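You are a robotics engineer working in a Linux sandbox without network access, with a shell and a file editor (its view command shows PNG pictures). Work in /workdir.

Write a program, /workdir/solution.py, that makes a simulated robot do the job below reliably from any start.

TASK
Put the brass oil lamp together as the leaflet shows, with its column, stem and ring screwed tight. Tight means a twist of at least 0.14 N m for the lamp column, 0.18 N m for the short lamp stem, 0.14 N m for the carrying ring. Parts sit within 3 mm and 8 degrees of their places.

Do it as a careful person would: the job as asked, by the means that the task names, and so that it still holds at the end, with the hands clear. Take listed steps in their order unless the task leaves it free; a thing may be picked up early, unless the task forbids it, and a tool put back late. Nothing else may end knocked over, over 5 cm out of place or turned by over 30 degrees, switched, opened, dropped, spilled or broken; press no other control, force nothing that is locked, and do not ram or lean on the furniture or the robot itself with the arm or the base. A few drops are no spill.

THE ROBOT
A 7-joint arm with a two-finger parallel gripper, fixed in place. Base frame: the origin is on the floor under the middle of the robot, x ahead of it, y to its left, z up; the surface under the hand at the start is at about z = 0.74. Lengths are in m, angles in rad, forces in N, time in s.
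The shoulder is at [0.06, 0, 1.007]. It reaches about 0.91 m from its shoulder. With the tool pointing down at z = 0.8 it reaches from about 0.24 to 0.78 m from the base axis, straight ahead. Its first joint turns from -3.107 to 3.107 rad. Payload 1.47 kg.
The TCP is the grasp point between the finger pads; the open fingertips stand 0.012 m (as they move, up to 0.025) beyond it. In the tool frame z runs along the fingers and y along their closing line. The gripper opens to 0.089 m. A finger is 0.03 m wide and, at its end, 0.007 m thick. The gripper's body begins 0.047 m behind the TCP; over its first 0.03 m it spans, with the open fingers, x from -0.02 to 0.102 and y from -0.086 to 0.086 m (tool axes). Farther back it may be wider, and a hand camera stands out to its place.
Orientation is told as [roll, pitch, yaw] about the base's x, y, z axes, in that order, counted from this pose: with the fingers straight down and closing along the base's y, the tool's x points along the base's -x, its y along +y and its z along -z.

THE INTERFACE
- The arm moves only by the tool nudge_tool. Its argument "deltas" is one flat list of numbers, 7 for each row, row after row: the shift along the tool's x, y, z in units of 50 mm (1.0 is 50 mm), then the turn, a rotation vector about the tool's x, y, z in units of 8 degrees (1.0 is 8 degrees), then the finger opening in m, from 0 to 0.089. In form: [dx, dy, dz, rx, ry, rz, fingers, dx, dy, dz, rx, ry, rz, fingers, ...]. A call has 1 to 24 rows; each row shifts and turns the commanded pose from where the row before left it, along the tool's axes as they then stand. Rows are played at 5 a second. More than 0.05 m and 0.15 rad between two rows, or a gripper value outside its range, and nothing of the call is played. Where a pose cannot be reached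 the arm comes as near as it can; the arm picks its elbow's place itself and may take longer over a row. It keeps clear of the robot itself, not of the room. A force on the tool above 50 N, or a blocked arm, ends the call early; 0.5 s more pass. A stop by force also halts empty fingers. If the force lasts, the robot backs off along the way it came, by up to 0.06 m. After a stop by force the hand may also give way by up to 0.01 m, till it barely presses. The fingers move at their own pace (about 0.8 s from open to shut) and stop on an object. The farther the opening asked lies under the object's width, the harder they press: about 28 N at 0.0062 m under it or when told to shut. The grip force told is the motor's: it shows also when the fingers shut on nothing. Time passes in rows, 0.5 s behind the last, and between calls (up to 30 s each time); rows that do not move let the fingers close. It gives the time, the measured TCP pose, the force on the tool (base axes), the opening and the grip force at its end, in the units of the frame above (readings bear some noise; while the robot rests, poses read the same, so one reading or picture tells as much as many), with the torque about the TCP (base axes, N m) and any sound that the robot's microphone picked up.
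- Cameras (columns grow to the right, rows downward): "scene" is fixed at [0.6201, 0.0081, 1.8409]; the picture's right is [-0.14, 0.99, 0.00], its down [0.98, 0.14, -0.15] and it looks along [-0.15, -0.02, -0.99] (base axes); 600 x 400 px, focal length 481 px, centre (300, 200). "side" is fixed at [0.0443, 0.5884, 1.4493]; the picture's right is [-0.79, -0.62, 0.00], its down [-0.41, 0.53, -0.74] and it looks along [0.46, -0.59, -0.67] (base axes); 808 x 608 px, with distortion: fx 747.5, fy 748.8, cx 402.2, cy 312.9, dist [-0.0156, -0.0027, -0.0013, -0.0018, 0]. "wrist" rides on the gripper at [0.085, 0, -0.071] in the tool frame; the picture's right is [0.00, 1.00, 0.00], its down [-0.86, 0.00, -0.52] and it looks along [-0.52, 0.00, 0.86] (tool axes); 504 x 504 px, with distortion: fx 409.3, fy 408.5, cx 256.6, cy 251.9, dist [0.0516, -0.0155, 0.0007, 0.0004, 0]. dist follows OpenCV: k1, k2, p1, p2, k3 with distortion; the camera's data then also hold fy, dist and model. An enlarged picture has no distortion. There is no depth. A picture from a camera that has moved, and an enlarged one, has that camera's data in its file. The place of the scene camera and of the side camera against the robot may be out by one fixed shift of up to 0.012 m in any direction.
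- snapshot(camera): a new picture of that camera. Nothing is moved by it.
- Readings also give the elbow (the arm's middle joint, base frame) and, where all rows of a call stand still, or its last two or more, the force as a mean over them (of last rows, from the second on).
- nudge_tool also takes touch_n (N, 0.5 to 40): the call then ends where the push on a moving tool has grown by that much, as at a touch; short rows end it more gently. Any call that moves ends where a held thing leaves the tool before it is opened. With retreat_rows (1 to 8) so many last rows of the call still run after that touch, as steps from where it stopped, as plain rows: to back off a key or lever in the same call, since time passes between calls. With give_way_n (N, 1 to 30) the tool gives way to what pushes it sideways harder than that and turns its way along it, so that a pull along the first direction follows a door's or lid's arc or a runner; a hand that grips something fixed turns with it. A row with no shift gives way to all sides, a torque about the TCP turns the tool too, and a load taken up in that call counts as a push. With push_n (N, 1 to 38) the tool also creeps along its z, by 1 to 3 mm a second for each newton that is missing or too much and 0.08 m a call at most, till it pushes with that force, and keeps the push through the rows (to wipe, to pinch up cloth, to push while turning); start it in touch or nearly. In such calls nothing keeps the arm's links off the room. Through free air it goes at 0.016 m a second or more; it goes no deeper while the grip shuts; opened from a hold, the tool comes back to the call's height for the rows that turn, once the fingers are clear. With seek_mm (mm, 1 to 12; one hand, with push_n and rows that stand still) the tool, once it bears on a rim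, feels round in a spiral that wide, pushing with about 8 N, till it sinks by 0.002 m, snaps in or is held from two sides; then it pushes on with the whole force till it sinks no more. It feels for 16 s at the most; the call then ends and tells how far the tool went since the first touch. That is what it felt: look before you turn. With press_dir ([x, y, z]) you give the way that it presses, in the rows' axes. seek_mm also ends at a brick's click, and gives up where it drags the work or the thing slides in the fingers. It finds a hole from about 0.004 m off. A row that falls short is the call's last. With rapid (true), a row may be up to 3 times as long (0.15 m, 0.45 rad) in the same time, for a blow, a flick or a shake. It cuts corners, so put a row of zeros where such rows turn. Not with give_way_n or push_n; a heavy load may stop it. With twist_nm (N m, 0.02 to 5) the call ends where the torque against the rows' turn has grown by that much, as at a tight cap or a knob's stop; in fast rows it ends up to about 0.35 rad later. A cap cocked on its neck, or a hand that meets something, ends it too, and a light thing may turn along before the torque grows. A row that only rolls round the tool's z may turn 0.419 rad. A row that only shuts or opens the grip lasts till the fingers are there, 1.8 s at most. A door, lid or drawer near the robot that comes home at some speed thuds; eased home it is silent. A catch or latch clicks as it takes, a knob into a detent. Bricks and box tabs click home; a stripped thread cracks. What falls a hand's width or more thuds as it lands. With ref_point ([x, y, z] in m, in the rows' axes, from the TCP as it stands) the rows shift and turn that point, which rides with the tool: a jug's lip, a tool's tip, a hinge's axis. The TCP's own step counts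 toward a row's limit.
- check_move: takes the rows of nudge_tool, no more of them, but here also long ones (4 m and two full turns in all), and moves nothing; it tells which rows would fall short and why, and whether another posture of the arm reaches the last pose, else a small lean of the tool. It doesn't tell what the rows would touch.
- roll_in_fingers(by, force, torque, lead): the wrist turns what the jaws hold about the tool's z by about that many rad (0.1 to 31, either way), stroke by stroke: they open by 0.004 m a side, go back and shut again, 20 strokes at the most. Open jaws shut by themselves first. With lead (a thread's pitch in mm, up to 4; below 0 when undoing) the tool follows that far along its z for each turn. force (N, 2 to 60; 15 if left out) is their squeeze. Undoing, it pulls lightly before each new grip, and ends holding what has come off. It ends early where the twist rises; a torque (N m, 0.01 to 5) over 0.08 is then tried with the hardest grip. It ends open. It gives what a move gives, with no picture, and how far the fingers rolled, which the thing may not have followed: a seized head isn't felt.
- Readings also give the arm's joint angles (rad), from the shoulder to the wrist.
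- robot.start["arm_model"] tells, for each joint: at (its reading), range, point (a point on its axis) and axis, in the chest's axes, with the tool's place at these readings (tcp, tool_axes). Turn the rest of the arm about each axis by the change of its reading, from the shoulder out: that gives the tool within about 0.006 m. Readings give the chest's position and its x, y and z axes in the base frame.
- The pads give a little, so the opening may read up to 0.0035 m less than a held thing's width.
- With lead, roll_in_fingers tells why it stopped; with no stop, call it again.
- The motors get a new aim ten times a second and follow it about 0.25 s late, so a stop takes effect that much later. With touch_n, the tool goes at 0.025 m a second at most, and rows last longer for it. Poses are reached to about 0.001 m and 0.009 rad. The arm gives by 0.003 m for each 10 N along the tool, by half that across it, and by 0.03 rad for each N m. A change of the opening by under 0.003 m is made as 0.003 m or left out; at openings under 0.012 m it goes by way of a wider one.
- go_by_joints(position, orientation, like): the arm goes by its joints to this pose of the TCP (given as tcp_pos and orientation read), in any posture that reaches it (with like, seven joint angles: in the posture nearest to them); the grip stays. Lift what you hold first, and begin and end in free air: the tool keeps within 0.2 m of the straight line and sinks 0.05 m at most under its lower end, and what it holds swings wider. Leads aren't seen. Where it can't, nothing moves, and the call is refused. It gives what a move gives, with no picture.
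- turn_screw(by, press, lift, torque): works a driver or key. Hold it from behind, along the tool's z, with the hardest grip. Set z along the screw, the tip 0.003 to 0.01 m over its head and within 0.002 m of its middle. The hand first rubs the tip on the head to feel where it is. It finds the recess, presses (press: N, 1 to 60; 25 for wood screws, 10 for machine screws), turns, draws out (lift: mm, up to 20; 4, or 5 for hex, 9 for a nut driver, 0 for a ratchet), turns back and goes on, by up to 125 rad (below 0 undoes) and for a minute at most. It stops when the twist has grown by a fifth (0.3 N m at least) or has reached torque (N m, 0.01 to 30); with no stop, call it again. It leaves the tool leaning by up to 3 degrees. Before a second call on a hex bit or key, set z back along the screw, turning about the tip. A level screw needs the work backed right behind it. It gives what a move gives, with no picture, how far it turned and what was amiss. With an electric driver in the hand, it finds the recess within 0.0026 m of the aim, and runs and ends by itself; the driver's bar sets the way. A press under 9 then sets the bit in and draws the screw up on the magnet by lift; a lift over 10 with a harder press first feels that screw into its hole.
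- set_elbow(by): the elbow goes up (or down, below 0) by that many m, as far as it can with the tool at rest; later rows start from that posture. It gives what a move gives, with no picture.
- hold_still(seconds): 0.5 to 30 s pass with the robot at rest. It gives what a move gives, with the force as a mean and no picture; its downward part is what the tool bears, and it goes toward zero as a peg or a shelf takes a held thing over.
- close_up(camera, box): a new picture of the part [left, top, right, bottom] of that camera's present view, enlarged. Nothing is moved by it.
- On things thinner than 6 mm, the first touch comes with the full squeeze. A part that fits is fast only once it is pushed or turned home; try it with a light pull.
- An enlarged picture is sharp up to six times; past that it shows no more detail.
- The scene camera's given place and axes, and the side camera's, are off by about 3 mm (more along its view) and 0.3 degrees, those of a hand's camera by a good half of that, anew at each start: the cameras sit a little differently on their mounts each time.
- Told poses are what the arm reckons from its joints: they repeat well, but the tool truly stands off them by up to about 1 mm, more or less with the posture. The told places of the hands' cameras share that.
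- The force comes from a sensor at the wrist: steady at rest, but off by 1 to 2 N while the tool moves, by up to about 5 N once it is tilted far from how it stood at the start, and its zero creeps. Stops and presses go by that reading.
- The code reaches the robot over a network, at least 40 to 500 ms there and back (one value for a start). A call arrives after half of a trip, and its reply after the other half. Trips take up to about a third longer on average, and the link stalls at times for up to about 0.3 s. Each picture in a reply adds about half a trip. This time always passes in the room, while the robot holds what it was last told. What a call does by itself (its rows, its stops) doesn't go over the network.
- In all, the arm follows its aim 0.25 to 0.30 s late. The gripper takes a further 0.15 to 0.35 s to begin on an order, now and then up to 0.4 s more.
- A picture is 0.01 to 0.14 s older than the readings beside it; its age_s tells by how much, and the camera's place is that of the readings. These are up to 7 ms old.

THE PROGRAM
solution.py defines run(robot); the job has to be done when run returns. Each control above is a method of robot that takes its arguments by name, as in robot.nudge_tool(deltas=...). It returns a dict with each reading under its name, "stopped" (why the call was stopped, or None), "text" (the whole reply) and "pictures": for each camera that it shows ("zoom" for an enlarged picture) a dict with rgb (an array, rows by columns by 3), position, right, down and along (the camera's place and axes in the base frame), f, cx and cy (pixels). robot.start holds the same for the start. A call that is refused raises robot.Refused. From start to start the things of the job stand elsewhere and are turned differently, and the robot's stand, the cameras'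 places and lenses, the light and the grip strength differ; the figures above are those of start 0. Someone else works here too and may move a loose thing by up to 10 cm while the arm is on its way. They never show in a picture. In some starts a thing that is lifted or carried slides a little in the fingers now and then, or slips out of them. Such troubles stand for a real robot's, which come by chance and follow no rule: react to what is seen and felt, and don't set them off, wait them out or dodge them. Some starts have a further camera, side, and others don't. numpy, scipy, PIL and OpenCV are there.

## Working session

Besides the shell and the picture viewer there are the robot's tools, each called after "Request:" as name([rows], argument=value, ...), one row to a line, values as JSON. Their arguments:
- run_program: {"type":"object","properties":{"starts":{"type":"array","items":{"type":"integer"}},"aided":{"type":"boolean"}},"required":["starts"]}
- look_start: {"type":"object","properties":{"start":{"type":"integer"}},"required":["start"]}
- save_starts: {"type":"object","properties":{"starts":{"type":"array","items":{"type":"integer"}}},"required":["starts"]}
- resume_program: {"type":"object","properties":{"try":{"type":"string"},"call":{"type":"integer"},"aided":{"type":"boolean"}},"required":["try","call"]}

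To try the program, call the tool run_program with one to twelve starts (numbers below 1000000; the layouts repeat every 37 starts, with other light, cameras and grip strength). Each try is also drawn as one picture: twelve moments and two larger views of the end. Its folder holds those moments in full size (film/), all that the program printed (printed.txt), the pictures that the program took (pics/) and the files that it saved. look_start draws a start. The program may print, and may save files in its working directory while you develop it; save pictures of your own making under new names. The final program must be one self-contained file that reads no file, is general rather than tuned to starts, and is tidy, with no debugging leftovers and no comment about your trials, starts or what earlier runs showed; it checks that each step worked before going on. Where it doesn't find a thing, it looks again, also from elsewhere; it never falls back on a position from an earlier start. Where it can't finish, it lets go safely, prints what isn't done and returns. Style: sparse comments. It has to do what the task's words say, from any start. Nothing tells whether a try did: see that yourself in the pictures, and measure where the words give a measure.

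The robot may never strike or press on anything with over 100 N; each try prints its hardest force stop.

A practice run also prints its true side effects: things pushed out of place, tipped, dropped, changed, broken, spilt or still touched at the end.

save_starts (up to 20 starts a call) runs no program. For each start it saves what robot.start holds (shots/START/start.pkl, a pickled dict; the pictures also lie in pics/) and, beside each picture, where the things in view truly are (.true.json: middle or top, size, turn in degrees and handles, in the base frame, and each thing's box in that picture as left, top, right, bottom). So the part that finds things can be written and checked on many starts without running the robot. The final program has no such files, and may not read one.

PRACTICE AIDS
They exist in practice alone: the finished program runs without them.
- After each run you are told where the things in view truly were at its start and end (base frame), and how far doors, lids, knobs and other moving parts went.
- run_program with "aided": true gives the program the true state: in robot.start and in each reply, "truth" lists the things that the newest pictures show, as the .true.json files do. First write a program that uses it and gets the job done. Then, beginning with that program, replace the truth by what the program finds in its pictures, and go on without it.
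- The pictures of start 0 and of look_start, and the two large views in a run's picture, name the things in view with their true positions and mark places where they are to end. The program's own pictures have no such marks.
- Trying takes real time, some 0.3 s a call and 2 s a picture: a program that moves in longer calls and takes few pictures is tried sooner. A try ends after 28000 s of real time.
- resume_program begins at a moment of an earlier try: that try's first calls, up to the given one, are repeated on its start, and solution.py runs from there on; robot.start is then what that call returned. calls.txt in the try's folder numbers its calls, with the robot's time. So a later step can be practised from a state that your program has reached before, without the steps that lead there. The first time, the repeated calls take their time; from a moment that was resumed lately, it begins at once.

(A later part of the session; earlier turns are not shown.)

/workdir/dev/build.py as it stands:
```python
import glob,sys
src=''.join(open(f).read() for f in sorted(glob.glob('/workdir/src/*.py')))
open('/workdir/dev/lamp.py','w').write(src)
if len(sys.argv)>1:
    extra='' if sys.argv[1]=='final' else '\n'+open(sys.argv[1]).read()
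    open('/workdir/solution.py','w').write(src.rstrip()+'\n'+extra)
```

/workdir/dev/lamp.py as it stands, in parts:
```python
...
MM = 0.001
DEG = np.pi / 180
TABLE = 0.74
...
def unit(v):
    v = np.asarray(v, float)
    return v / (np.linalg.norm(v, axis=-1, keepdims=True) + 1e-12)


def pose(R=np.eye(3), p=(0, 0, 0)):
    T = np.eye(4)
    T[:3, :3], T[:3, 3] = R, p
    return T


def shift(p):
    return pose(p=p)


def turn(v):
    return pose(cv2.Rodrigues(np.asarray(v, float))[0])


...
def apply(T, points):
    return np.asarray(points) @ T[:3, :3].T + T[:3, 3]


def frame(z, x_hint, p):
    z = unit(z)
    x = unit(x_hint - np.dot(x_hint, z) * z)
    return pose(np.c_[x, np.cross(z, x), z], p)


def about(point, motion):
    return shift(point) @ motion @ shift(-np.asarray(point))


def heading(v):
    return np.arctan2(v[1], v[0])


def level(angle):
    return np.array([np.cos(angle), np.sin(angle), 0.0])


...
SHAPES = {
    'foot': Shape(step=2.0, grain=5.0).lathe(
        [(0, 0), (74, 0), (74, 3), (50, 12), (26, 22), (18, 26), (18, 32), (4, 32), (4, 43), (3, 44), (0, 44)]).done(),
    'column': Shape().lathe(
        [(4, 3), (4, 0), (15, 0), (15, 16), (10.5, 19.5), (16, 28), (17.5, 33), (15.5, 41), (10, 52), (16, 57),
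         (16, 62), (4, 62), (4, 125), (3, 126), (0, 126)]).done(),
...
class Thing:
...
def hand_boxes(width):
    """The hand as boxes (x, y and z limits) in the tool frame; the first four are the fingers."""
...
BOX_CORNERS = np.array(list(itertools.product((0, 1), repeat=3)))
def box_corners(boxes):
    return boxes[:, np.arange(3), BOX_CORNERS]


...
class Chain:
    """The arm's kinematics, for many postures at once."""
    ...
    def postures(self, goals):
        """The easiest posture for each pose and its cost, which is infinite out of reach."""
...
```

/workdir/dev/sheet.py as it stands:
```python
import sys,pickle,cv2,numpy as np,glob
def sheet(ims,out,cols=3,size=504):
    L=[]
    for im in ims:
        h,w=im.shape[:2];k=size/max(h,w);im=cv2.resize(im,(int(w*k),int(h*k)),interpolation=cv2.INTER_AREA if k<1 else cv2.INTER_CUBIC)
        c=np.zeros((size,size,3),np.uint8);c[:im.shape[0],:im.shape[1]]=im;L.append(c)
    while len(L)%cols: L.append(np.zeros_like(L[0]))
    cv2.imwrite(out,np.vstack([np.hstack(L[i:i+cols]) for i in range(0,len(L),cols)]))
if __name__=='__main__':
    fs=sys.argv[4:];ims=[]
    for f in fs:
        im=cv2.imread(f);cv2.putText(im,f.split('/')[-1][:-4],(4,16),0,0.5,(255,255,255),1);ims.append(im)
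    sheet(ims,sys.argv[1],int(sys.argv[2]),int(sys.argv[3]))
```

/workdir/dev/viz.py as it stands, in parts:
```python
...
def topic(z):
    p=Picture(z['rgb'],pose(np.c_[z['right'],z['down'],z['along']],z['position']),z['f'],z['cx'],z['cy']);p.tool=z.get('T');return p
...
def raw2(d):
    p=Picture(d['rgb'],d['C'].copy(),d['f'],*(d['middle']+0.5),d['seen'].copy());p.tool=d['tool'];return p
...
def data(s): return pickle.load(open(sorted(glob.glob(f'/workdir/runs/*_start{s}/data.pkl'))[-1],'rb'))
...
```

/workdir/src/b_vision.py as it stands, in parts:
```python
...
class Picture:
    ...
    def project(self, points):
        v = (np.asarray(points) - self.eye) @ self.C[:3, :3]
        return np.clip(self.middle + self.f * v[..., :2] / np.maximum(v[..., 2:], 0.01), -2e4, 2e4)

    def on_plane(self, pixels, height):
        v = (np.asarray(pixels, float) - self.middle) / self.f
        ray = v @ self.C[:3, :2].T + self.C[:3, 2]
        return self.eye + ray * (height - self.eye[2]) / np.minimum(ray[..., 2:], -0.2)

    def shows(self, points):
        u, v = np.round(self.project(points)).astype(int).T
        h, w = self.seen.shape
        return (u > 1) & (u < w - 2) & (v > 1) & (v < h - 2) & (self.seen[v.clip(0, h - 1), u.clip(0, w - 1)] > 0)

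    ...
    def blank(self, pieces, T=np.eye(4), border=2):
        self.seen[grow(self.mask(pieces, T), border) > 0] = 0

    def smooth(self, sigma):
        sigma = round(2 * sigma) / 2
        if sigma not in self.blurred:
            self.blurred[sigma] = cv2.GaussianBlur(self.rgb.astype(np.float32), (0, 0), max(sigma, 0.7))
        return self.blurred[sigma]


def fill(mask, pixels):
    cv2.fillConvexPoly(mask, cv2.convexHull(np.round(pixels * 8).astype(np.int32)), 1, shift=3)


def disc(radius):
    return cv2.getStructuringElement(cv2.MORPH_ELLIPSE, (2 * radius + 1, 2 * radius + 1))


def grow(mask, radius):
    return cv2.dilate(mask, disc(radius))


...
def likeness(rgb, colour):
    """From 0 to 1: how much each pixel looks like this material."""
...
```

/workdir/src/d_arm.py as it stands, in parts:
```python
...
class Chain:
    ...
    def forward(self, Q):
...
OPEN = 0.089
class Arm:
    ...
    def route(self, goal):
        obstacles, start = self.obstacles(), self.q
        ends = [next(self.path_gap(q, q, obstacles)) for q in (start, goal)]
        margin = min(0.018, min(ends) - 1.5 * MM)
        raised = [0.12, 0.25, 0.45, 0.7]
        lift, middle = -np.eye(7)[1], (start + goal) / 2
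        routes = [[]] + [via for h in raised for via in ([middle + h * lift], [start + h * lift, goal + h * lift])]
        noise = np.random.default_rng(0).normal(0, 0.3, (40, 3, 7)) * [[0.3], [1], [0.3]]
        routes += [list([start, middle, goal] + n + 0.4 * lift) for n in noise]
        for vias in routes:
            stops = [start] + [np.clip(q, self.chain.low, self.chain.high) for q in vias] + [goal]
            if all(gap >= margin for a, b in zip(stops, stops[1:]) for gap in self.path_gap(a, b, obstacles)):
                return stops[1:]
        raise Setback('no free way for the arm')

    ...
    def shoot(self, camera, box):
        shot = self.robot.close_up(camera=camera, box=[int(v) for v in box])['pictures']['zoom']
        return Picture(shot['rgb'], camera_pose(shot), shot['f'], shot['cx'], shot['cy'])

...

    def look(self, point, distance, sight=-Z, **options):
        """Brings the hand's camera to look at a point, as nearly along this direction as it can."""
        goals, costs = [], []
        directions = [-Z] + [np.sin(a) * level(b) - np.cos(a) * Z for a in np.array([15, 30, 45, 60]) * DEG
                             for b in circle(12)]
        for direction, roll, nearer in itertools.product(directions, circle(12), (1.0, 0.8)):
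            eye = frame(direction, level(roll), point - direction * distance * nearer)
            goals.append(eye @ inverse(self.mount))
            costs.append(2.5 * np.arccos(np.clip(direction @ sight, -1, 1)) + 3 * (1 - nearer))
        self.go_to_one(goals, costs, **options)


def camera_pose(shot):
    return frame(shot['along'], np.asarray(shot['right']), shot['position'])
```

Request:
run_program(starts=[1,3,9,13,14,18], aided=true)

```text
start 1: the program ran to its end; ended at 147 s after 101 calls; force stops 0; side effects: none; picture: runs/018_start1/film.png
truly, at the start (base frame, m): lamp foot middle [0.474, -0.226, 0.762], turned -145.0 degrees; four-beaked oil font middle [0.306, -0.029, 0.758], turned 178.0 degrees; wick holder middle [0.587, -0.083, 0.758], turned 164.0 degrees; wick holder middle [0.464, -0.07, 0.758], turned -159.0 degrees; wick holder middle [0.438, 0.337, 0.758], turned 20.0 degrees; wick holder middle [0.742, 0.181, 0.758], turned -61.0 degrees; font lid middle [0.378, 0.122, 0.75], turned -19.0 degrees; lamp shade middle [0.276, -0.304, 0.793], turned -76.0 degrees; lamp shade middle [0.297, -0.391, 0.793], turned -76.0 degrees; lamp column middle [0.496, -0.393, 0.757], turned -137.0 degrees; short lamp stem middle [0.553, -0.571, 0.765], turned 96.0 degrees; carrying ring middle [0.589, -0.402, 0.755], turned 76.0 degrees; shade block middle [0.286, -0.347, 0.751], turned -76.0 degrees; peg board middle [0.542, -0.475, 0.751], turned -92.0 degrees
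truly, at the end (base frame, m): lamp foot middle [0.474, -0.226, 0.762], turned -145.0 degrees; four-beaked oil font middle [0.3, -0.025, 0.758], turned 153.0 degrees; wick holder middle [0.587, -0.083, 0.758], turned 164.0 degrees; wick holder middle [0.464, -0.07, 0.758], turned -159.0 degrees; wick holder middle [0.438, 0.337, 0.758], turned 20.0 degrees; wick holder middle [0.742, 0.181, 0.758], turned -61.0 degrees; font lid middle [0.378, 0.122, 0.75], turned -19.0 degrees; lamp shade middle [0.276, -0.304, 0.793], turned -76.0 degrees; lamp shade middle [0.297, -0.391, 0.793], turned -76.0 degrees; lamp column middle [0.496, -0.393, 0.757], turned -137.0 degrees; short lamp stem middle [0.553, -0.571, 0.765], turned 96.0 degrees; carrying ring middle [0.589, -0.402, 0.755], turned 76.0 degrees; wick block middle [0.54, 0.13, 0.749], turned -90.0 degrees
8.9 [ 1.381 -0.07   0.065  1.852  0.005  1.358 -0.002]
16.1 [-1.435 -0.07  -0.016  1.852 -0.003  1.36   0.   ]
23.5 [-0.529  0.204  0.028  2.213 -0.003  0.721 -2.093] [ 0.474  -0.2265  0.831 ]
27.9 [-0.482  0.202 -0.019  2.218  0.01   0.717 -0.01 ] [ 0.4735 -0.2262  0.8304]
31.4 [-0.468  0.202 -0.033  2.22   0.014  0.716  2.098] [ 0.4735 -0.226   0.8305]
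38.3 [-0.497  0.04   0.     2.105 -0.003  0.99   2.103] [ 0.4741 -0.2255  0.9299]
41.9 [-5.11e-01  3.80e-02  1.40e-02  2.11e+00 -2.00e-03  9.83e-01 -3.00e-03] [ 0.474  -0.2255  0.9298]
45.5 [-5.250e-01  3.800e-02  2.800e-02  2.108e+00 -2.000e-03  9.860e-01
 -2.101e+00] [ 0.4738 -0.2254  0.93  ]
shade 61.1 [-1.627  0.316 -0.059  2.344  1.201  1.286  2.353]
shade 79.9 [-1.527 -0.035 -0.098  2.618  1.018  1.14   2.648]
stem 89.9 [-0.764  0.75  -0.096  1.421 -0.072  0.651  2.581]
column 95.4 [-0.796  0.272  0.033  2.225  0.12   0.311  1.96 ]
ring 103.7 [-0.632  0.482 -0.04   1.909  0.063  0.412  2.119]
foot 109.1 [-0.447 -0.012 -0.117  2.506  0.291  0.457  2.328]
wick holder 114.5 [-0.115 -0.044 -0.281  2.51   0.499  0.73   2.147]
wick holder 123.4 [-0.159  0.126 -0.021  2.429  0.093  0.25   2.042]
font 128.6 [-0.438 -0.126  0.009  2.566  0.25   1.15   2.379]
wick holder 135.0 [ 0.269  0.532 -0.026  1.99   0.019  0.042  1.611]
lid 140.9 [-0.274  0.19  -0.049  2.48   0.85   1.204  2.485]
wick holder 146.7 [0.67  0.08  0.023 2.419 0.195 0.421 2.618]

start 3: the program ran to its end; ended at 130 s after 96 calls; force stops 0; side effects: none; picture: runs/018_start3/film.png
truly, at the start (base frame, m): lamp foot middle [0.54, 0.274, 0.762], turned 141.0 degrees; four-beaked oil font middle [0.33, 0.39, 0.758], turned -51.0 degrees; wick holder middle [0.597, 0.426, 0.758], turned 101.0 degrees; wick holder middle [0.313, 0.544, 0.758], turned 104.0 degrees; wick holder middle [0.436, 0.582, 0.747], turned -46.0 degrees; wick holder middle [0.643, 0.569, 0.758], turned -129.0 degrees; font lid middle [0.191, 0.69, 0.75], turned 148.0 degrees; lamp shade middle [0.654, 0.121, 0.793], turned -46.0 degrees; lamp shade middle [0.717, 0.056, 0.793], turned -46.0 degrees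; lamp column middle [0.756, 0.244, 0.757], turned -91.0 degrees; short lamp stem middle [0.674, 0.382, 0.754], turned 90.0 degrees; carrying ring middle [0.836, 0.279, 0.75], turned 42.0 degrees; shade block middle [0.686, 0.089, 0.751], turned -46.0 degrees; wick block middle [0.428, 0.67, 0.749], turned -44.0 degrees; peg board middle [0.791, 0.26, 0.751], turned -59.0 degrees
truly, at the end (base frame, m): lamp foot middle [0.54, 0.274, 0.762], turned 141.0 degrees; four-beaked oil font middle [0.33, 0.39, 0.758], turned -51.0 degrees; wick holder middle [0.597, 0.426, 0.758], turned 101.0 degrees; wick holder middle [0.313, 0.544, 0.758], turned 104.0 degrees; wick holder middle [0.436, 0.582, 0.747], turned -46.0 degrees; wick holder middle [0.643, 0.569, 0.758], turned -129.0 degrees; font lid middle [0.191, 0.69, 0.75], turned 148.0 degrees; lamp shade middle [0.654, 0.121, 0.793], turned -46.0 degrees; lamp shade middle [0.717, 0.056, 0.793], turned -46.0 degrees; lamp column middle [0.756, 0.244, 0.757], turned -91.0 degrees; short lamp stem middle [0.674, 0.382, 0.754], turned 90.0 degrees; carrying ring middle [0.836, 0.279, 0.75], turned 42.0 degrees; wick block middle [0.428, 0.67, 0.749], turned -44.0 degrees
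5.6 [ 1.349 -0.065  0.101  1.845  0.003  1.365 -0.002]
12.1 [-1.396 -0.065 -0.051  1.845 -0.003  1.363  0.   ]
24.9 [ 0.492  0.435  0.031  1.874 -0.021  0.834 -2.089] [0.5396 0.274  0.8306]
28.2 [ 0.482  0.435  0.04   1.874 -0.021  0.834 -0.003] [0.5394 0.2733 0.8304]
31.6 [ 5.110e-01  4.290e-01  7.000e-03  1.883e+00 -2.000e-03  8.260e-01
  2.084e+00] [0.539  0.2729 0.8304]
38.1 [ 0.534  0.304 -0.017  1.761  0.003  1.075  2.091] [0.54   0.2736 0.9301]
41.4 [ 0.52   0.302 -0.003  1.766  0.002  1.072  0.002] [0.5395 0.2729 0.9298]
44.8 [ 0.538  0.302 -0.024  1.763  0.012  1.077 -2.112] [0.5395 0.2719 0.9302]
shade 52.5 [ 0.047  0.476 -0.017  1.726  0.183  0.731  2.527]
shade 56.4 [ 0.202  0.518 -0.01   1.574 -0.009  1.058  2.288]
column 65.5 [0.293 0.707 0.026 1.518 0.028 0.583 2.075]
ring 74.6 [ 0.394  0.899 -0.073  1.356 -0.047  0.316  1.778]
foot 81.7 [ 0.543  0.164 -0.035  2.354 -0.079  0.286  2.363]
stem 89.3 [ 0.606  0.656 -0.056  1.616 -0.03   0.531  2.372]
wick holder 96.7 [ 0.757  0.541 -0.08   1.791 -0.105  0.49   2.567]
wick holder 102.8 [ 0.775  0.846 -0.019  1.429  0.019  0.283  1.602]
font 108.3 [ 0.967  0.028 -0.08   2.463  0.342  0.487  2.171]
wick holder 116.7 [ 0.993  0.579 -0.007  1.766 -0.026  0.459  2.269]
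wick holder 123.8 [ 1.236  0.305 -0.099  2.168 -0.115  0.346  2.512]
lid 129.7 [1.34  0.607 0.021 1.71  0.054 0.49  2.051]

start 9: the program ran to its end; ended at 123 s after 92 calls; force stops 0; side effects: none; picture: runs/018_start9/film.png
truly, at the start (base frame, m): lamp foot middle [0.564, 0.095, 0.762], turned 174.0 degrees; four-beaked oil font middle [0.355, 0.329, 0.758], turned 89.0 degrees; wick holder middle [0.547, 0.266, 0.758], turned -176.0 degrees; wick holder middle [0.497, 0.419, 0.758], turned 157.0 degrees; wick holder middle [0.605, 0.247, 0.758], turned 131.0 degrees; wick holder middle [0.651, 0.498, 0.758], turned -146.0 degrees; font lid middle [0.379, 0.554, 0.75], turned -55.0 degrees; lamp shade middle [0.439, -0.064, 0.793], turned -98.0 degrees; lamp shade middle [0.426, -0.154, 0.793], turned -98.0 degrees; lamp column middle [0.669, -0.31, 0.76], turned -114.0 degrees; short lamp stem middle [0.663, -0.02, 0.753], turned -115.0 degrees; carrying ring middle [0.322, -0.241, 0.748], turned -72.0 degrees; wick block middle [0.59, 0.38, 0.749], turned -90.0 degrees
truly, at the end (base frame, m): lamp foot middle [0.564, 0.095, 0.762], turned 174.0 degrees; four-beaked oil font middle [0.355, 0.329, 0.758], turned 89.0 degrees; wick holder middle [0.547, 0.266, 0.758], turned -176.0 degrees; wick holder middle [0.497, 0.419, 0.758], turned 157.0 degrees; wick holder middle [0.605, 0.247, 0.758], turned 131.0 degrees; wick holder middle [0.651, 0.498, 0.758], turned -146.0 degrees; font lid middle [0.379, 0.554, 0.75], turned -55.0 degrees; lamp shade middle [0.439, -0.064, 0.793], turned -98.0 degrees; lamp shade middle [0.426, -0.154, 0.793], turned -98.0 degrees; lamp column middle [0.669, -0.31, 0.76], turned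 -114.0 degrees; short lamp stem middle [0.663, -0.02, 0.753], turned -115.0 degrees; carrying ring middle [0.322, -0.241, 0.748], turned -72.0 degrees; wick block middle [0.59, 0.38, 0.749], turned -90.0 degrees
5.7 [ 1.34  -0.066  0.106  1.847  0.002  1.363 -0.005]
11.7 [-1.381 -0.065 -0.068  1.847 -0.003  1.361  0.003]
21.1 [ 0.143  0.319  0.045  2.054 -0.021  0.768 -2.082] [0.5621 0.0951 0.8295]
24.5 [ 1.430e-01  3.190e-01  4.500e-02  2.054e+00 -1.700e-02  7.700e-01
 -2.000e-03] [0.5622 0.095  0.8295]
28.0 [ 0.168  0.319  0.021  2.056 -0.007  0.77   2.094] [0.5616 0.0951 0.8289]
34.7 [ 0.222  0.175 -0.04   1.936  0.014  1.028  2.093] [0.5643 0.0945 0.9302]
38.1 [0.176 0.176 0.007 1.932 0.007 1.03  0.007] [0.5648 0.0945 0.9308]
41.6 [ 0.094  0.18   0.094  1.927 -0.01   1.037 -2.086] [0.5648 0.0946 0.9308]
ring 50.9 [-1.025  0.031 -0.152  2.494  0.648  0.99   2.22 ]
column 58.5 [-0.445  0.524 -0.024  1.815 -0.098  0.478  2.449]
shade 63.3 [-6.510e-01 -8.600e-02 -2.000e-03  2.424e+00  4.150e-01  9.270e-01
  2.000e+00]
shade 68.7 [-0.166 -0.185 -0.016  2.491 -0.016  0.857  2.45 ]
stem 76.9 [ 0.01   0.319 -0.054  2.169 -0.017  0.318  2.288]
foot 82.6 [ 0.201  0.094 -0.054  2.382  0.222  0.452  2.574]
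wick holder 91.4 [ 0.433  0.293 -0.026  2.189  0.016  0.319  2.18 ]
wick holder 99.3 [ 0.531  0.178 -0.045  2.356 -0.068  0.272  2.335]
wick holder 106.7 [ 0.768  0.826 -0.065  1.304 -0.087  0.691  2.574]
wick holder 111.2 [0.604 0.421 0.073 1.906 0.257 0.684 2.049]
font 115.5 [ 0.899 -0.056 -0.168  2.55   0.358  0.513  2.002]
lid 123.1 [ 1.091  0.419 -0.051  2.023 -0.038  0.365  2.346]

start 13: the program ran to its end; ended at 131 s after 101 calls; force stops 0; side effects: none; picture: runs/018_start13/film.png
truly, at the start (base frame, m): lamp foot middle [0.521, -0.23, 0.762], turned -4.0 degrees; four-beaked oil font middle [0.336, 0.004, 0.758], turned 84.0 degrees; wick holder middle [0.487, -0.061, 0.758], turned 142.0 degrees; wick holder middle [0.501, 0.01, 0.758], turned -104.0 degrees; wick holder middle [0.523, 0.177, 0.758], turned 168.0 degrees; wick holder middle [0.628, -0.041, 0.758], turned 106.0 degrees; font lid middle [0.372, 0.25, 0.75], turned -1.0 degrees; lamp shade middle [0.354, -0.348, 0.793], turned -109.0 degrees; lamp shade middle [0.325, -0.433, 0.793], turned -109.0 degrees; lamp column middle [0.348, -0.162, 0.756], turned -135.0 degrees; short lamp stem middle [0.367, -0.281, 0.753], turned -103.0 degrees; carrying ring middle [0.655, -0.336, 0.748], turned -149.0 degrees; wick block middle [0.59, 0.08, 0.749], turned -90.0 degrees
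truly, at the end (base frame, m): lamp foot middle [0.521, -0.23, 0.762], turned -4.0 degrees; four-beaked oil font middle [0.336, 0.004, 0.758], turned 84.0 degrees; wick holder middle [0.487, -0.061, 0.758], turned 142.0 degrees; wick holder middle [0.501, 0.01, 0.758], turned -104.0 degrees; wick holder middle [0.523, 0.177, 0.758], turned 168.0 degrees; wick holder middle [0.628, -0.041, 0.758], turned 106.0 degrees; font lid middle [0.372, 0.25, 0.75], turned -1.0 degrees; lamp shade middle [0.354, -0.348, 0.793], turned -109.0 degrees; lamp shade middle [0.325, -0.433, 0.793], turned -109.0 degrees; lamp column middle [0.326, -0.171, 0.756], turned -157.0 degrees; short lamp stem middle [0.367, -0.281, 0.753], turned -103.0 degrees; carrying ring middle [0.655, -0.336, 0.748], turned -149.0 degrees; wick block middle [0.59, 0.08, 0.749], turned -90.0 degrees
5.6 [ 1.358 -0.065  0.093  1.845  0.002  1.363 -0.002]
11.8 [-1.295 -0.068 -0.148  1.85  -0.01   1.356  0.009]
20.4 [-0.494  0.328  0.031  2.035 -0.016  0.778 -2.086] [ 0.5213 -0.2308  0.8315]
23.8 [-4.76e-01  3.28e-01  1.40e-02  2.03e+00 -1.00e-02  7.85e-01 -2.00e-03] [ 0.5216 -0.2312  0.8325]
27.3 [-0.494  0.328  0.03   2.028 -0.009  0.787  2.096] [ 0.5218 -0.2314  0.8333]
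34.3 [-0.447  0.18  -0.019  1.927  0.003  1.03   2.089] [ 0.5207 -0.2311  0.9312]
37.7 [-0.482  0.178  0.016  1.93  -0.005  1.028  0.007] [ 0.5202 -0.2314  0.9314]
41.1 [-0.52   0.178  0.058  1.929 -0.014  1.028 -2.093] [ 0.5201 -0.2322  0.9317]
shade 54.7 [-1.56   0.407 -0.051  2.208  1.25   1.267  2.41 ]
shade 65.8 [-0.777  0.047 -0.108  2.238 -0.014  0.869  2.267]
stem 75.0 [-0.241  0.134  0.086  2.613  1.812 -0.564  0.864]
ring 86.0 [-0.449  0.55  -0.075  1.819 -0.016  0.44   2.335]
column 90.3 [-0.616 -0.096 -0.026  2.503  0.141  0.942  2.276]
foot 95.7 [-0.405  0.061 -0.072  2.492 -0.182  0.26   2.529]
wick holder 100.6 [-0.14   0.014 -0.216  2.445  0.527  0.731  2.164]
wick holder 108.8 [-0.068  0.22  -0.023  2.299 -0.005  0.284  2.224]
font 113.8 [-0.607  0.223 -0.066  2.388  0.576  1.354  2.382]
wick holder 118.7 [ 0.01  -0.003 -0.175  2.478  0.553  0.656  2.32 ]
wick holder 125.3 [ 0.38   0.021 -0.038  2.56   0.117  0.225  2.019]
lid 130.7 [ 0.482 -0.024 -0.178  2.583  0.876  0.792  2.421]

start 14: the program ran to its end; ended at 126 s after 92 calls; force stops 0; side effects: none; picture: runs/018_start14/film.png
truly, at the start (base frame, m): lamp foot middle [0.327, -0.234, 0.762], turned -93.0 degrees; four-beaked oil font middle [0.506, -0.07, 0.758], turned -101.0 degrees; wick holder middle [0.415, 0.098, 0.758], turned 176.0 degrees; wick holder middle [0.649, 0.096, 0.747], turned -78.0 degrees; wick holder middle [0.308, -0.11, 0.758], turned 104.0 degrees; wick holder middle [0.537, -0.268, 0.758], turned -118.0 degrees; font lid middle [0.38, 0.322, 0.75], turned 118.0 degrees; lamp shade middle [0.321, -0.399, 0.793], turned -70.0 degrees; lamp shade middle [0.352, -0.484, 0.793], turned -70.0 degrees; lamp column middle [0.591,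 -0.537, 0.756], turned -11.0 degrees; short lamp stem middle [0.634, -0.271, 0.754], turned 72.0 degrees; carrying ring middle [0.618, -0.365, 0.748], turned -11.0 degrees; wick block middle [0.587, 0.124, 0.749], turned -81.0 degrees
truly, at the end (base frame, m): lamp foot middle [0.327, -0.234, 0.762], turned -93.0 degrees; four-beaked oil font middle [0.506, -0.07, 0.758], turned -101.0 degrees; wick holder middle [0.415, 0.098, 0.758], turned 176.0 degrees; wick holder middle [0.649, 0.096, 0.747], turned -78.0 degrees; wick holder middle [0.308, -0.11, 0.758], turned 104.0 degrees; wick holder middle [0.537, -0.268, 0.758], turned -118.0 degrees; font lid middle [0.38, 0.322, 0.75], turned 118.0 degrees; lamp shade middle [0.321, -0.399, 0.793], turned -70.0 degrees; lamp shade middle [0.352, -0.484, 0.793], turned -70.0 degrees; lamp column middle [0.591, -0.537, 0.756], turned -11.0 degrees; short lamp stem middle [0.634, -0.271, 0.754], turned 72.0 degrees; carrying ring middle [0.618, -0.365, 0.748], turned -11.0 degrees; wick block middle [0.587, 0.124, 0.749], turned -81.0 degrees
6.2 [ 1.618 -0.068 -0.162  1.852 -0.012  1.358  0.012]
13.2 [-1.255 -0.065 -0.19   1.843 -0.01   1.363  0.007]
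22.4 [-0.688 -0.136 -0.033  2.632 -0.005  0.646 -2.098] [ 0.3275 -0.235   0.8306]
26.0 [-7.050e-01 -1.360e-01 -1.700e-02  2.632e+00 -3.000e-03  6.460e-01
 -2.000e-03] [ 0.3275 -0.2355  0.8309]
29.7 [-0.754 -0.138  0.033  2.634  0.007  0.644  2.094] [ 0.3273 -0.2355  0.8309]
36.7 [-0.724 -0.347  0.005  2.499  0.     0.99   2.093] [ 0.3263 -0.2339  0.9302]
40.3 [-0.712 -0.347 -0.007  2.501 -0.003  0.988  0.   ] [ 0.3262 -0.2337  0.93  ]
44.0 [-0.668 -0.349 -0.051  2.501 -0.019  0.988 -2.089] [ 0.3259 -0.2339  0.9297]
shade 52.3 [-1.079  0.204 -0.014  2.124  0.223  0.623  2.409]
shade 57.8 [-0.972 -0.063 -0.089  2.454  0.222  0.555  2.428]
column 64.5 [-0.808  0.67   0.     1.751 -0.045  0.143  1.662]
foot 70.2 [-0.941 -0.208 -0.042  2.665  0.483  0.761  2.103]
ring 79.6 [-0.539  0.504 -0.054  1.892  0.024  0.408  2.236]
wick holder 87.8 [-0.466  0.162 -0.056  2.377 -0.113  0.267  2.416]
stem 96.0 [-0.36   0.407 -0.082  2.028 -0.096  0.379  2.487]
wick holder 101.5 [-1.066  0.182 -0.08   2.457  0.616  1.321  2.389]
font 107.1 [-0.094 -0.03  -0.154  2.527  0.356  0.496  2.065]
wick holder 114.2 [0.086 0.365 0.035 2.054 0.175 0.504 2.592]
wick holder 119.6 [ 0.024  0.063 -0.175  2.423  0.625  1.028  2.232]
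lid 125.5 [ 0.305  0.48  -0.049  2.042  0.867  1.286  2.616]

start 18: the program crashed; ended at 2 s after 5 calls; force stops 0; side effects: none; picture: runs/018_start18/film.png
truly, at the start (base frame, m): lamp foot middle [0.534, 0.162, 0.762], turned -11.0 degrees; four-beaked oil font middle [0.292, 0.359, 0.758], turned 140.0 degrees; wick holder middle [0.471, 0.351, 0.758], turned 106.0 degrees; wick holder middle [0.367, 0.44, 0.758], turned 0.0 degrees; wick holder middle [0.458, 0.6, 0.758], turned 42.0 degrees; wick holder middle [0.591, 0.406, 0.758], turned 68.0 degrees; font lid middle [0.192, 0.539, 0.75], turned 104.0 degrees; lamp shade middle [0.635, 0.022, 0.793], turned -20.0 degrees; lamp shade middle [0.72, -0.009, 0.793], turned -20.0 degrees; lamp column middle [0.854, 0.084, 0.769], turned -42.0 degrees; short lamp stem middle [0.786, -0.059, 0.754], turned 26.0 degrees; carrying ring middle [0.627, -0.103, 0.748], turned -124.0 degrees
truly, at the end (base frame, m): lamp foot middle [0.534, 0.162, 0.762], turned -11.0 degrees; four-beaked oil font middle [0.292, 0.359, 0.758], turned 140.0 degrees; wick holder middle [0.471, 0.351, 0.758], turned 106.0 degrees; wick holder middle [0.367, 0.44, 0.758], turned 0.0 degrees; wick holder middle [0.458, 0.6, 0.758], turned 42.0 degrees; wick holder middle [0.591, 0.406, 0.758], turned 68.0 degrees; font lid middle [0.192, 0.539, 0.75], turned 104.0 degrees; lamp shade middle [0.635, 0.022, 0.793], turned -20.0 degrees; lamp shade middle [0.72, -0.009, 0.793], turned -20.0 degrees; lamp column middle [0.854, 0.084, 0.769], turned -42.0 degrees; short lamp stem middle [0.786, -0.059, 0.754], turned 26.0 degrees; carrying ring middle [0.627, -0.103, 0.748], turned -124.0 degrees
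Traceback (most recent call last):
  File "solution.py", line 779, in run
    arm.go_to_one([T],[0]);print(arm.reply['time_s'],arm.q);scene()
    ~~~~~~~~~~~~~^^^^^^^^^
  File "solution.py", line 725, in go_to_one
    raise Setback('no free pose in reach')
<run_path>.Setback: no free pose in reach
```

View /workdir/view/a.png

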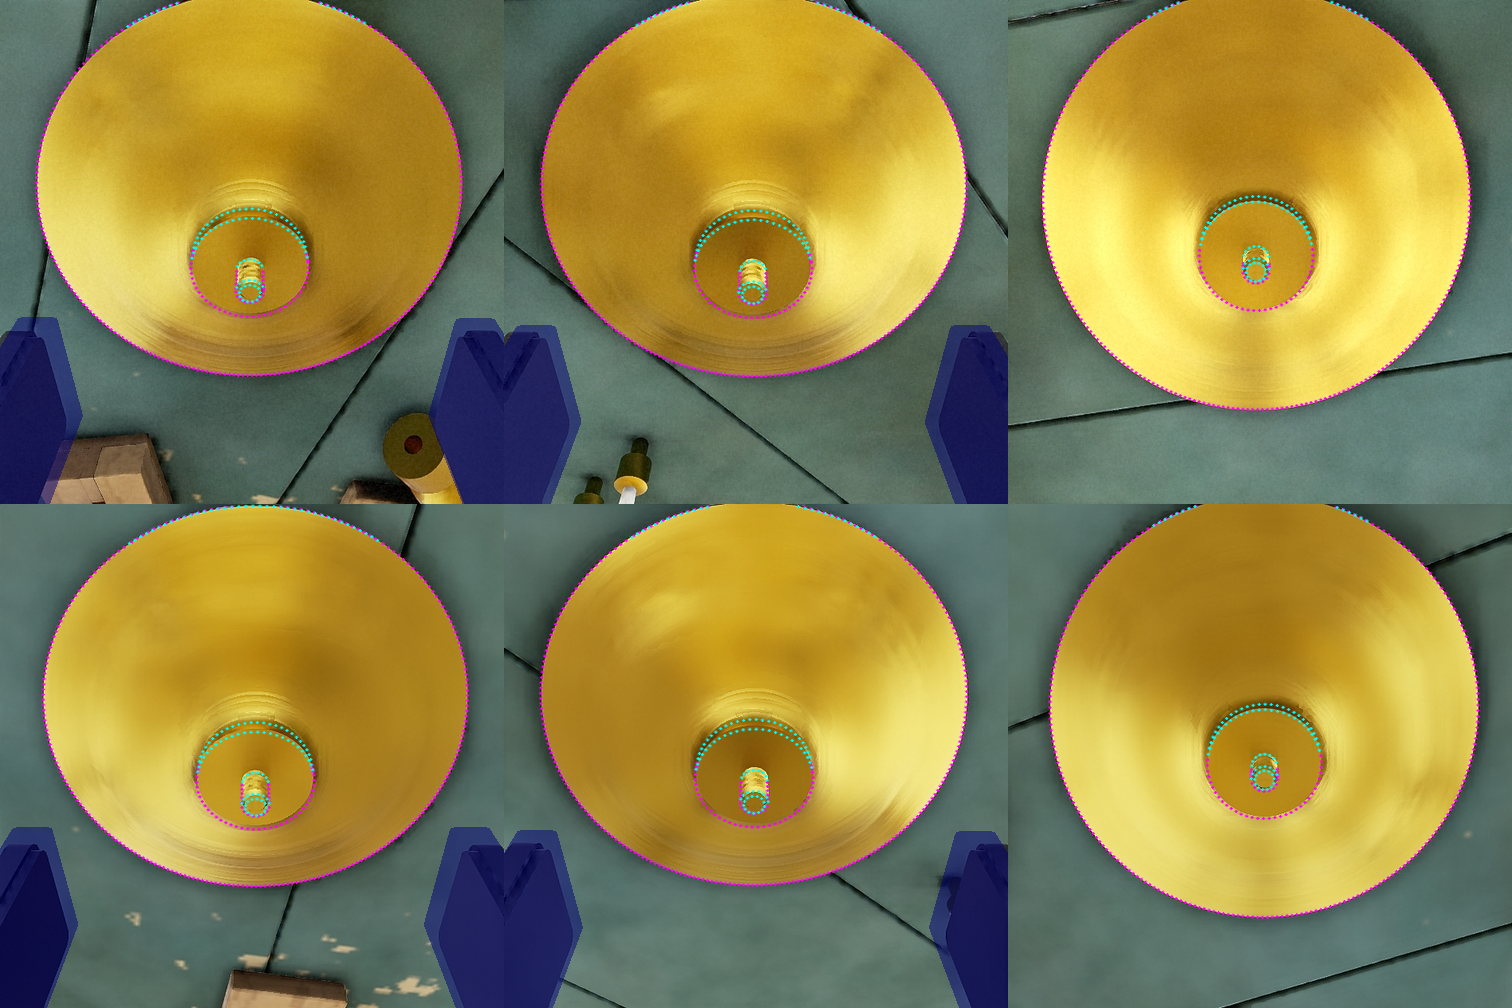

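```bash
cd /workdir; ls runs/018_start1 runs/018_start1/pics | head -30; cat runs/018_start1/calls.txt | head -20; python3 - <<'E'
import sys;sys.path.insert(0,'dev')
from viz import *
st=pickle.load(open('shots/18/start.pkl','rb'));ch=Chain(st)
a=1.45;T=frame(-Z,level(a),ch.shoulder*[1,1,0]+0.46*level(a)+1.06*Z)
print(ch.postures([T]), st['joint angles'])
import json
for s,n in((1,'four-beaked oil font'),(13,'lamp column')):
  for f in sorted(glob.glob(f'runs/018_start{s}/pics/*.true.json')):
    x=[t for t in json.load(open(f))['things'] if t['name']==n]
    if x: print(f[-22:],x[0]['centre'],x[0]['yaw'])
E
```

```text
runs/018_start1:
calls.txt
data.pkl
film
film.png
pics
printed.txt
solution.py

runs/018_start1/pics:
000_scene.json
000_scene.png
000_side.json
000_side.png
000_wrist.json
000_wrist.png
001_zoom.json
001_zoom.png
002_zoom.json
002_zoom.png
003_zoom.json
003_zoom.png
004_zoom.json
004_zoom.png
009_zoom.json
009_zoom.png
010_zoom.json
010_zoom.png
011_zoom.json
011_zoom.png
1 0.1 s close_up
2 0.5 s close_up
3 0.8 s close_up
4 1.1 s close_up
5 2.5 s nudge_tool
6 5.7 s go_by_joints
7 8.9 s go_by_joints
8 9.1 s close_up
9 9.4 s close_up
10 9.7 s close_up
11 10.0 s close_up
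12 13.4 s go_by_joints
13 16.1 s go_by_joints
14 16.3 s close_up
15 16.6 s close_up
16 16.9 s close_up
17 17.2 s close_up
18 20.2 s go_by_joints
19 23.5 s go_by_joints
20 23.7 s close_up
(array([[ 1.4501, -0.0666,  0.    ,  1.8484,  0.0001,  1.3598,  0.0001]]), array([0.0001])) [-1.618, -0.89, 0.806, 2.155, 0.595, 1.672, 2.171]
```

```bash
cd /workdir; python3 - <<'E'
import sys;sys.path.insert(0,'dev')
from viz import *
ims=[]
for s,c in ((1,[0.306,-0.029,0.758]),(13,[0.348,-0.162,0.756])):
    D=data(s);n=0
    P=[('cal%d'%i,raw2(d)) for i,d in enumerate(D['cal'])]+[(k+str(i),raw2(d)) for i,(k,x,ps) in enumerate(D['looks']) for d in ps]
    P=[('scene%d'%i,topic(z)) for i,(q,T,zs) in enumerate(D['scene']) for z in zs]+P
    for name,p in P:
        if p.shows([c])[0] and n<12:
            g=np.stack(np.meshgrid(np.linspace(-.11,.11,250),np.linspace(-.11,.11,250),[0],indexing='ij'),-1)[:,:,0]+c
            im=cv2.remap(p.rgb[:,:,::-1].copy(),p.project(g).astype(np.float32),None,cv2.INTER_LINEAR);cv2.putText(im,f'{s} {name}',(3,15),0,0.5,(255,255,255),1);ims.append(im);n+=1
sheet(ims,'view/a.png',7,250)
E
```

```text
(no output)
```

View /workdir/view/a.png

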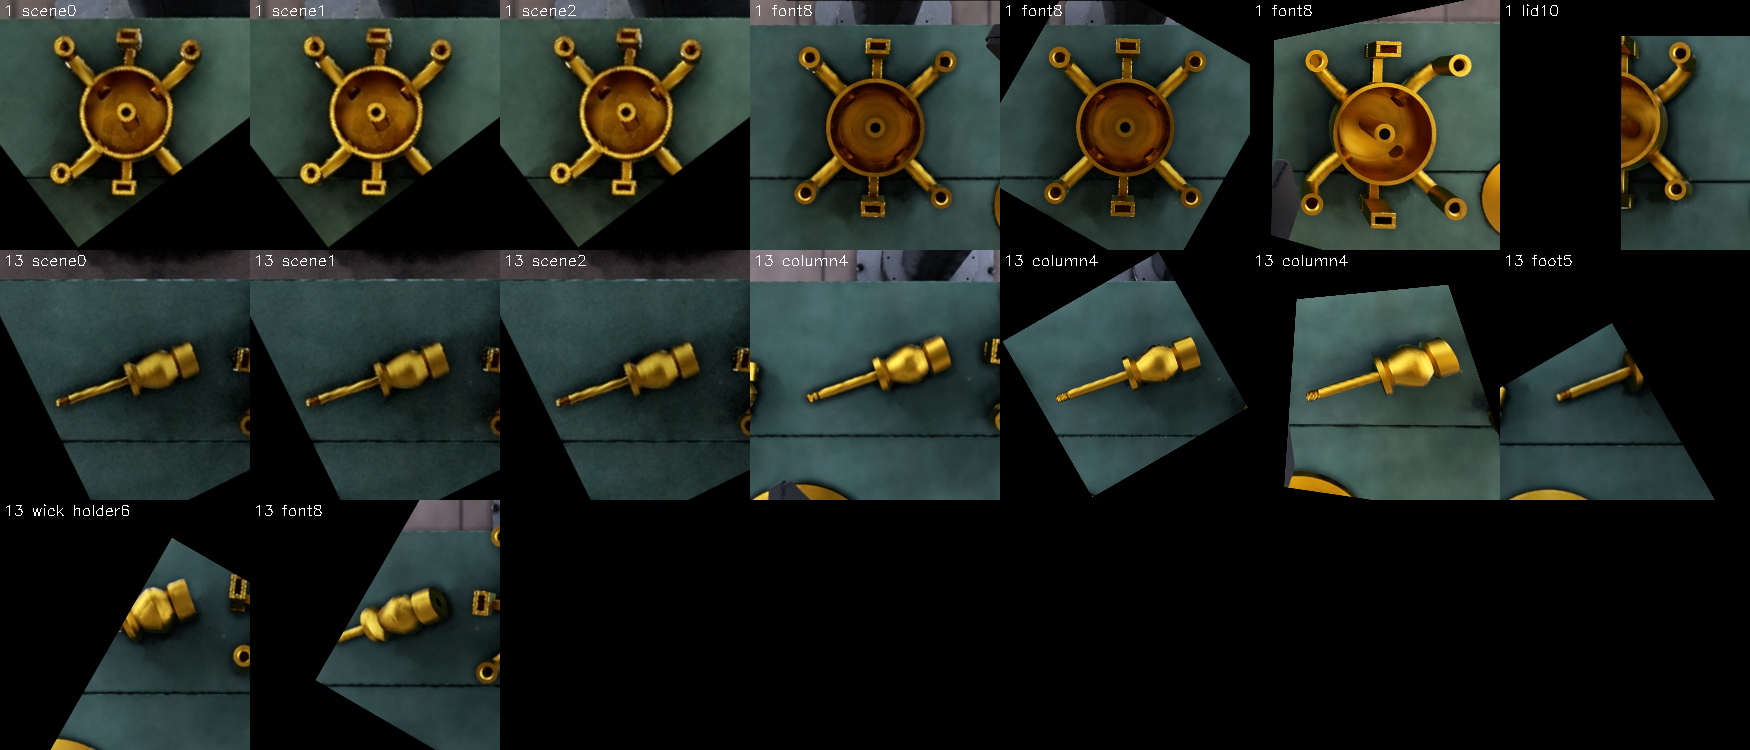

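```bash
cd /workdir; cat > src/c_find.py <<'E'
# ---------------------------------------------------------------- finding things

CELL = 1.25 * MM
PLANE = TABLE + 0.012
INVENTORY = {'leaflet': 1, 'shade block': 1, 'peg board': 1, 'wick block': 1, 'foot': 1, 'font': 1, 'lid': 1,
             'column': 1, 'stem': 1, 'ring': 1, 'shade': 2, 'wick holder': 4}
LYING = {'column': 93, 'stem': 88, 'ring': 99, 'wick holder': 90, 'shade': 90}
PERIOD = {'font': np.pi, 'shade block': np.pi, 'peg board': np.pi, 'wick block': np.pi, 'leaflet': 2 * np.pi}


def on_table(kind, T):
    """The pose T, raised or lowered till the thing rests on the table."""
    return shift((TABLE - apply(T, SHAPES[kind].corners)[:, 2].min()) * Z) @ T


def rest_poses(kind):
    """The ways a thing can rest, round the origin, each with the angle after which it looks the same."""
    poses = [] if kind in ('ring', 'shade') else [(np.eye(4), PERIOD.get(kind, 0))]
    if kind in LYING:
        poses.append((turn(LYING[kind] * DEG * X) @ shift(-SHAPES[kind].centre), 2 * np.pi))
    return [(on_table(kind, T), period) for T, period in poses]


def shades_in(block):
    return [block.T @ shift((x * MM, 0, 6 * MM)) for x in (-45, 45)]


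def plan_view(pics):
    """Pictures taken from one place, redrawn as one that looks straight down on the table."""
    eye = pics[0].eye
    rims = np.vstack([pic.on_plane(BOX_CORNERS[:4, 1:] * pic.seen.shape[::-1], PLANE) for pic in pics])[:, :2]
    low, high = np.maximum(rims.min(0), (-0.1, -0.95)), np.minimum(rims.max(0), (1.15, 0.95))
    rows, columns = np.maximum((high - low) / CELL, 8).astype(int)
    view = Picture(np.zeros((rows, columns, 3), np.uint8), pose(np.c_[Y, X, -Z], eye), (eye[2] - PLANE) / CELL,
                   *((eye[:2] - low) / CELL)[::-1], seen=np.zeros((rows, columns), np.uint8))
    grid = view.on_plane(np.dstack(np.meshgrid(np.arange(columns), np.arange(rows))), PLANE).astype(np.float32)
    for pic in pics:
        uv = pic.project(grid).astype(np.float32)
        seen = cv2.remap(pic.seen, uv, None, cv2.INTER_NEAREST) > 0
        rgb = cv2.remap(pic.smooth(0.4 * pic.f / view.f), uv, None, cv2.INTER_LINEAR, borderMode=cv2.BORDER_REPLICATE)
        view.rgb[seen], view.seen[seen] = rgb[seen], 1
    return view


def table_mask(view):
    green = ((likeness(view.rgb, 'table') > 0.5) & (view.seen > 0)).astype(np.uint8)
    n, labels, stats, _ = cv2.connectedComponentsWithStats(cv2.morphologyEx(green, cv2.MORPH_OPEN, disc(6)))
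    mask = np.zeros_like(green)
    if n > 1:
        large = np.flatnonzero(stats[1:, 4] > 0.05 * stats[1:, 4].max()) + 1
        fill(mask, np.argwhere(np.isin(labels, large)[::3, ::3])[:, ::-1] * 3.0)
    return mask


def match(view, evidence, kind, T, reach):
    """Slides a thing's silhouette over the evidence by up to reach (cells); gives gain, quality and pose."""
    shape = SHAPES[kind]
    outlines = [view.project(apply(T, piece)) for piece in shape.pieces]
    corner = np.floor(np.vstack(outlines).min(0)).astype(int) - 5
    body = np.zeros((np.vstack(outlines).max(0).astype(int) + 7 - corner)[::-1], np.uint8)
    for outline in outlines:
        fill(body, outline - corner)
    kernel = (body - 0.4 * (grow(body, 4) - grow(body, 1))).astype(np.float32)
    offset = np.float32([[1, 0, reach[0] - corner[0]], [0, 1, reach[1] - corner[1]]])
    window = cv2.warpAffine(evidence, offset, (body.shape[1] + 2 * int(reach[0]), body.shape[0] + 2 * int(reach[1])))
    _, gain, _, at = cv2.minMaxLoc(cv2.matchTemplate(window, kernel, cv2.TM_CCORR))
    du, dv = (np.array(at) - reach) * CELL
    return gain, gain / abs(kernel).sum(), shift((dv, du, 0)) @ T


def best_match(view, evidence, kind, box):
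    left, top, width, height = box
    middle = view.on_plane((left + width / 2, top + height / 2), PLANE) * [1, 1, 0]
    reach = np.array([width, height]) // 2 + 2
    results = []
    for rest, period in rest_poses(kind):
        angles = np.arange(0, period, 10 * DEG) if period else [0]
        if kind == 'leaflet':
            angles = heading(middle) + np.arange(-70, 71, 7) * DEG
        gain, quality, T = max((match(view, evidence, kind, shift(middle) @ turn(a * Z) @ rest, reach) for a in angles),
                               key=lambda result: result[0])
        for step in (4, 2, 1):
            centre = apply(T, SHAPES[kind].centre)
            turns = [about(centre, turn(a * DEG * Z)) @ T for a in ((-step, 0, step) if period else (0,))]
            gain, quality, T = max((match(view, evidence, kind, T, np.array([12, 12])) for T in turns),
                                   key=lambda result: result[0])
        results.append((gain * quality * (gain > 0), quality, T))
    return max(results, key=lambda result: result[0])


def find(view, wanted, known):
    """Finds the wanted kinds of things in a plan view, leaving out what the known things account for."""
    found, table = [], grow(table_mask(view), 8)
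    for colour in ('paper', 'wood', 'brass'):
        kinds = [kind for kind in wanted if SHAPES[kind].colour == colour]
        if not kinds:
            continue
        like = likeness(view.rgb, colour)
        neutral = likeness(view.rgb, 'paper' if colour == 'brass' else 'brass')
        evidence = (like - (1 - like) * (1 - neutral)) * view.seen * table
        for thing in known + found:
            if thing.shape.colour in (colour, 'paper'):
                evidence[grow(view.mask(thing.shape.pieces, thing.T), 3) > 0] = 0
        solid = cv2.morphologyEx((evidence > 0.3).astype(np.uint8), cv2.MORPH_OPEN, disc(1))
        n, labels, stats, _ = cv2.connectedComponentsWithStats(grow(solid, 4))
        areas = np.bincount(labels[solid > 0], minlength=n) * CELL ** 2
        options = {}
        while kinds:
            for blob, kind in itertools.product(range(1, n), set(kinds)):
                if (blob, kind) not in options and areas[blob] > 0.2 * SHAPES[kind].radius ** 2:
                    options[blob, kind] = best_match(view, evidence, kind, stats[blob, :4])
            good = [key for key, result in options.items()
                    if key[1] in kinds and result[1] > (0.1 if colour == 'paper' else 0.42)]
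            if not good:
                break
            blob, kind = max(good, key=lambda key: options[key][0])
            found.append(Thing(kind, options[blob, kind][2]))
            kinds.remove(kind)
            taken = grow(view.mask(found[-1].shape.pieces, found[-1].T), 2) > 0
            evidence[taken] = np.minimum(evidence[taken], 0)
            areas -= np.bincount(labels[taken & (solid > 0)], minlength=n) * CELL ** 2
            options = {key: result for key, result in options.items() if key[0] not in set(labels[taken]) | {blob}}
    return found


E
python3 - <<'E'
s=open('/workdir/src/d_arm.py').read()
s=s.replace('''    def look(self, point''','''    def scene_pictures(self):
        """The scene camera's view in four enlarged parts, with the arm left blank."""
        h, w = self.cameras['scene']['rgb'].shape[:2]
        pics = [self.shoot('scene', np.r_[corner, corner + 1] * [w, h, w, h] / 2) for corner in BOX_CORNERS[:4, 1:]]
        for pic in pics:
            blank_arm(pic, self.chain, self.q, self.T)
        return pics

    def look(self, point''')
s=s.replace('''def camera_pose(shot):''','''def blank_arm(pic, chain, q, T):
    pivots = chain.forward(q)[2][0]
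    joints = [pivots[0] - 0.27 * Z, pivots[0], pivots[2], pivots[3], pivots[4], apply(T, -0.25 * Z)]
    ball = unit([v for v in itertools.product((-1, 0, 1), repeat=3) if any(v)])
    pic.blank([np.r_[a + r * ball, b + r * ball] for a, b, r in zip(joints, joints[1:], (0.08, 0.1, 0.1, 0.11, 0.08))])
    pic.blank(box_corners(hand_boxes(OPEN) + [-0.012, 0.012]), T)


def camera_pose(shot):''')
s=s.replace('''        noise = np.random.default_rng(0).normal(0, 0.3, (40, 3, 7)) * [[0.3], [1], [0.3]]
        routes += [list([start, middle, goal] + n + 0.4 * lift) for n in noise]
''','''        first = np.eye(7)[0]
        routes += [[goal + first * (start - goal) + 0.2 * lift], [start + first * (goal - start) + 0.2 * lift]]
        for i, noise in enumerate(np.random.default_rng(0).normal(0, 0.3, (60, 3, 7))):
            routes.append([start, middle, goal] + noise * [[0.3], [1], [0.3]] + 0.4 * lift if i % 2 else
                          [middle + 2 * noise[0]])
''')
open('/workdir/src/d_arm.py','w').write(s)
E
cat > dev/tscene.py <<'E'
from viz import *
NAMES={'lamp foot':'foot','four-beaked oil font':'font','font lid':'lid','lamp column':'column','short lamp stem':'stem','carrying ring':'ring','lamp shade':'shade'}
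def scene_view(D):
    ch=Chain(D['start']);pics=[]
    for q,T,zs in D['scene']:
        for z in zs:
            p=topic(z);blank_arm(p,ch,q,T);pics.append(p)
    return plan_view(pics)
def outline(view,things):
    im=(255*(view.rgb[:,:,::-1]/255.)**0.8).astype(np.uint8)
    for t in things:
        cs,_=cv2.findContours(view.mask(t.shape.pieces,t.T),cv2.RETR_LIST,cv2.CHAIN_APPROX_NONE);cv2.drawContours(im,cs,-1,(255,0,255),1)
        cv2.putText(im,t.kind,tuple(view.project(t.centre).astype(int)+[10,-10]),0,0.5,(255,255,0),1)
    return im
if __name__=='__main__':
  ims=[]
  for s in map(int,sys.argv[1:]):
    D=data(s);t0=time.time();v=scene_view(D);t1=time.time()
    F=find(v,['leaflet','shade block','peg board','wick block'],[])
    F+=[Thing('shade',T) for b in F if b.kind=='shade block' for T in shades_in(b)]
    F+=find(v,['foot','font','lid','column','stem','ring']+['wick holder']*4,F)
    print(s,len(F),round(t1-t0,1),round(time.time()-t1,1))
    e=[]
    for x in D['truth']:
        k=NAMES.get(x['name'],x['name']);c=[(t.centre-x['centre'])*1000 for t in F if t.kind==k]
        e.append(k+':'+(str(np.round(min(c,key=np.linalg.norm)[:2]).astype(int)) if c else 'MISSING'))
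    print('  ',' '.join(e));ims.append(outline(v,F))
    pickle.dump([(t.kind,t.T) for t in F],open(f'/workdir/dev/found{s}.pkl','wb'))
  sheet(ims,'/workdir/view/a.png',2,900)
E
python3 dev/build.py; python3 dev/tscene.py 0 1 3 4
```

```text
0 12 0.7 3.0
   foot:[-3  9] font:[-5  8] wick holder:MISSING wick holder:MISSING wick holder:MISSING wick holder:MISSING lid:[-4 12] shade:[-4  5] shade:[-3  4] column:[-3  6] stem:[-1  4] ring:[-4  5] wick block:[-2 10] leaflet:[-2  8] shade block:[-3  4] peg board:[-2  5]
1 12 0.9 3.5
   foot:[-6  4] font:[-7  2] wick holder:MISSING wick holder:MISSING wick holder:MISSING wick holder:MISSING lid:[-7  3] shade:[-6  4] shade:[-5  4] column:[-4  6] stem:[-6  1] ring:[-9  3] shade block:[-5  3] peg board:[-6  5]
3 13 0.6 2.5
   foot:[ 6 -1] font:[ 4 -1] wick holder:[-156  156] wick holder:[128  38] wick holder:[5 0] wick holder:[-202   13] lid:[3 0] shade:[ 7 -3] shade:[ 7 -2] column:[ 8 -1] stem:[ 7 -2] ring:[ 8 -3] shade block:[ 7 -3] wick block:[6 2] peg board:[ 7 -1]
4 12 0.7 3.1
   foot:[3 2] font:[1 2] wick holder:MISSING wick holder:MISSING wick holder:MISSING wick holder:MISSING lid:[1 1] shade:[3 0] shade:[4 1] column:[ 8 -1] stem:[2 1] ring:[3 2]
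```

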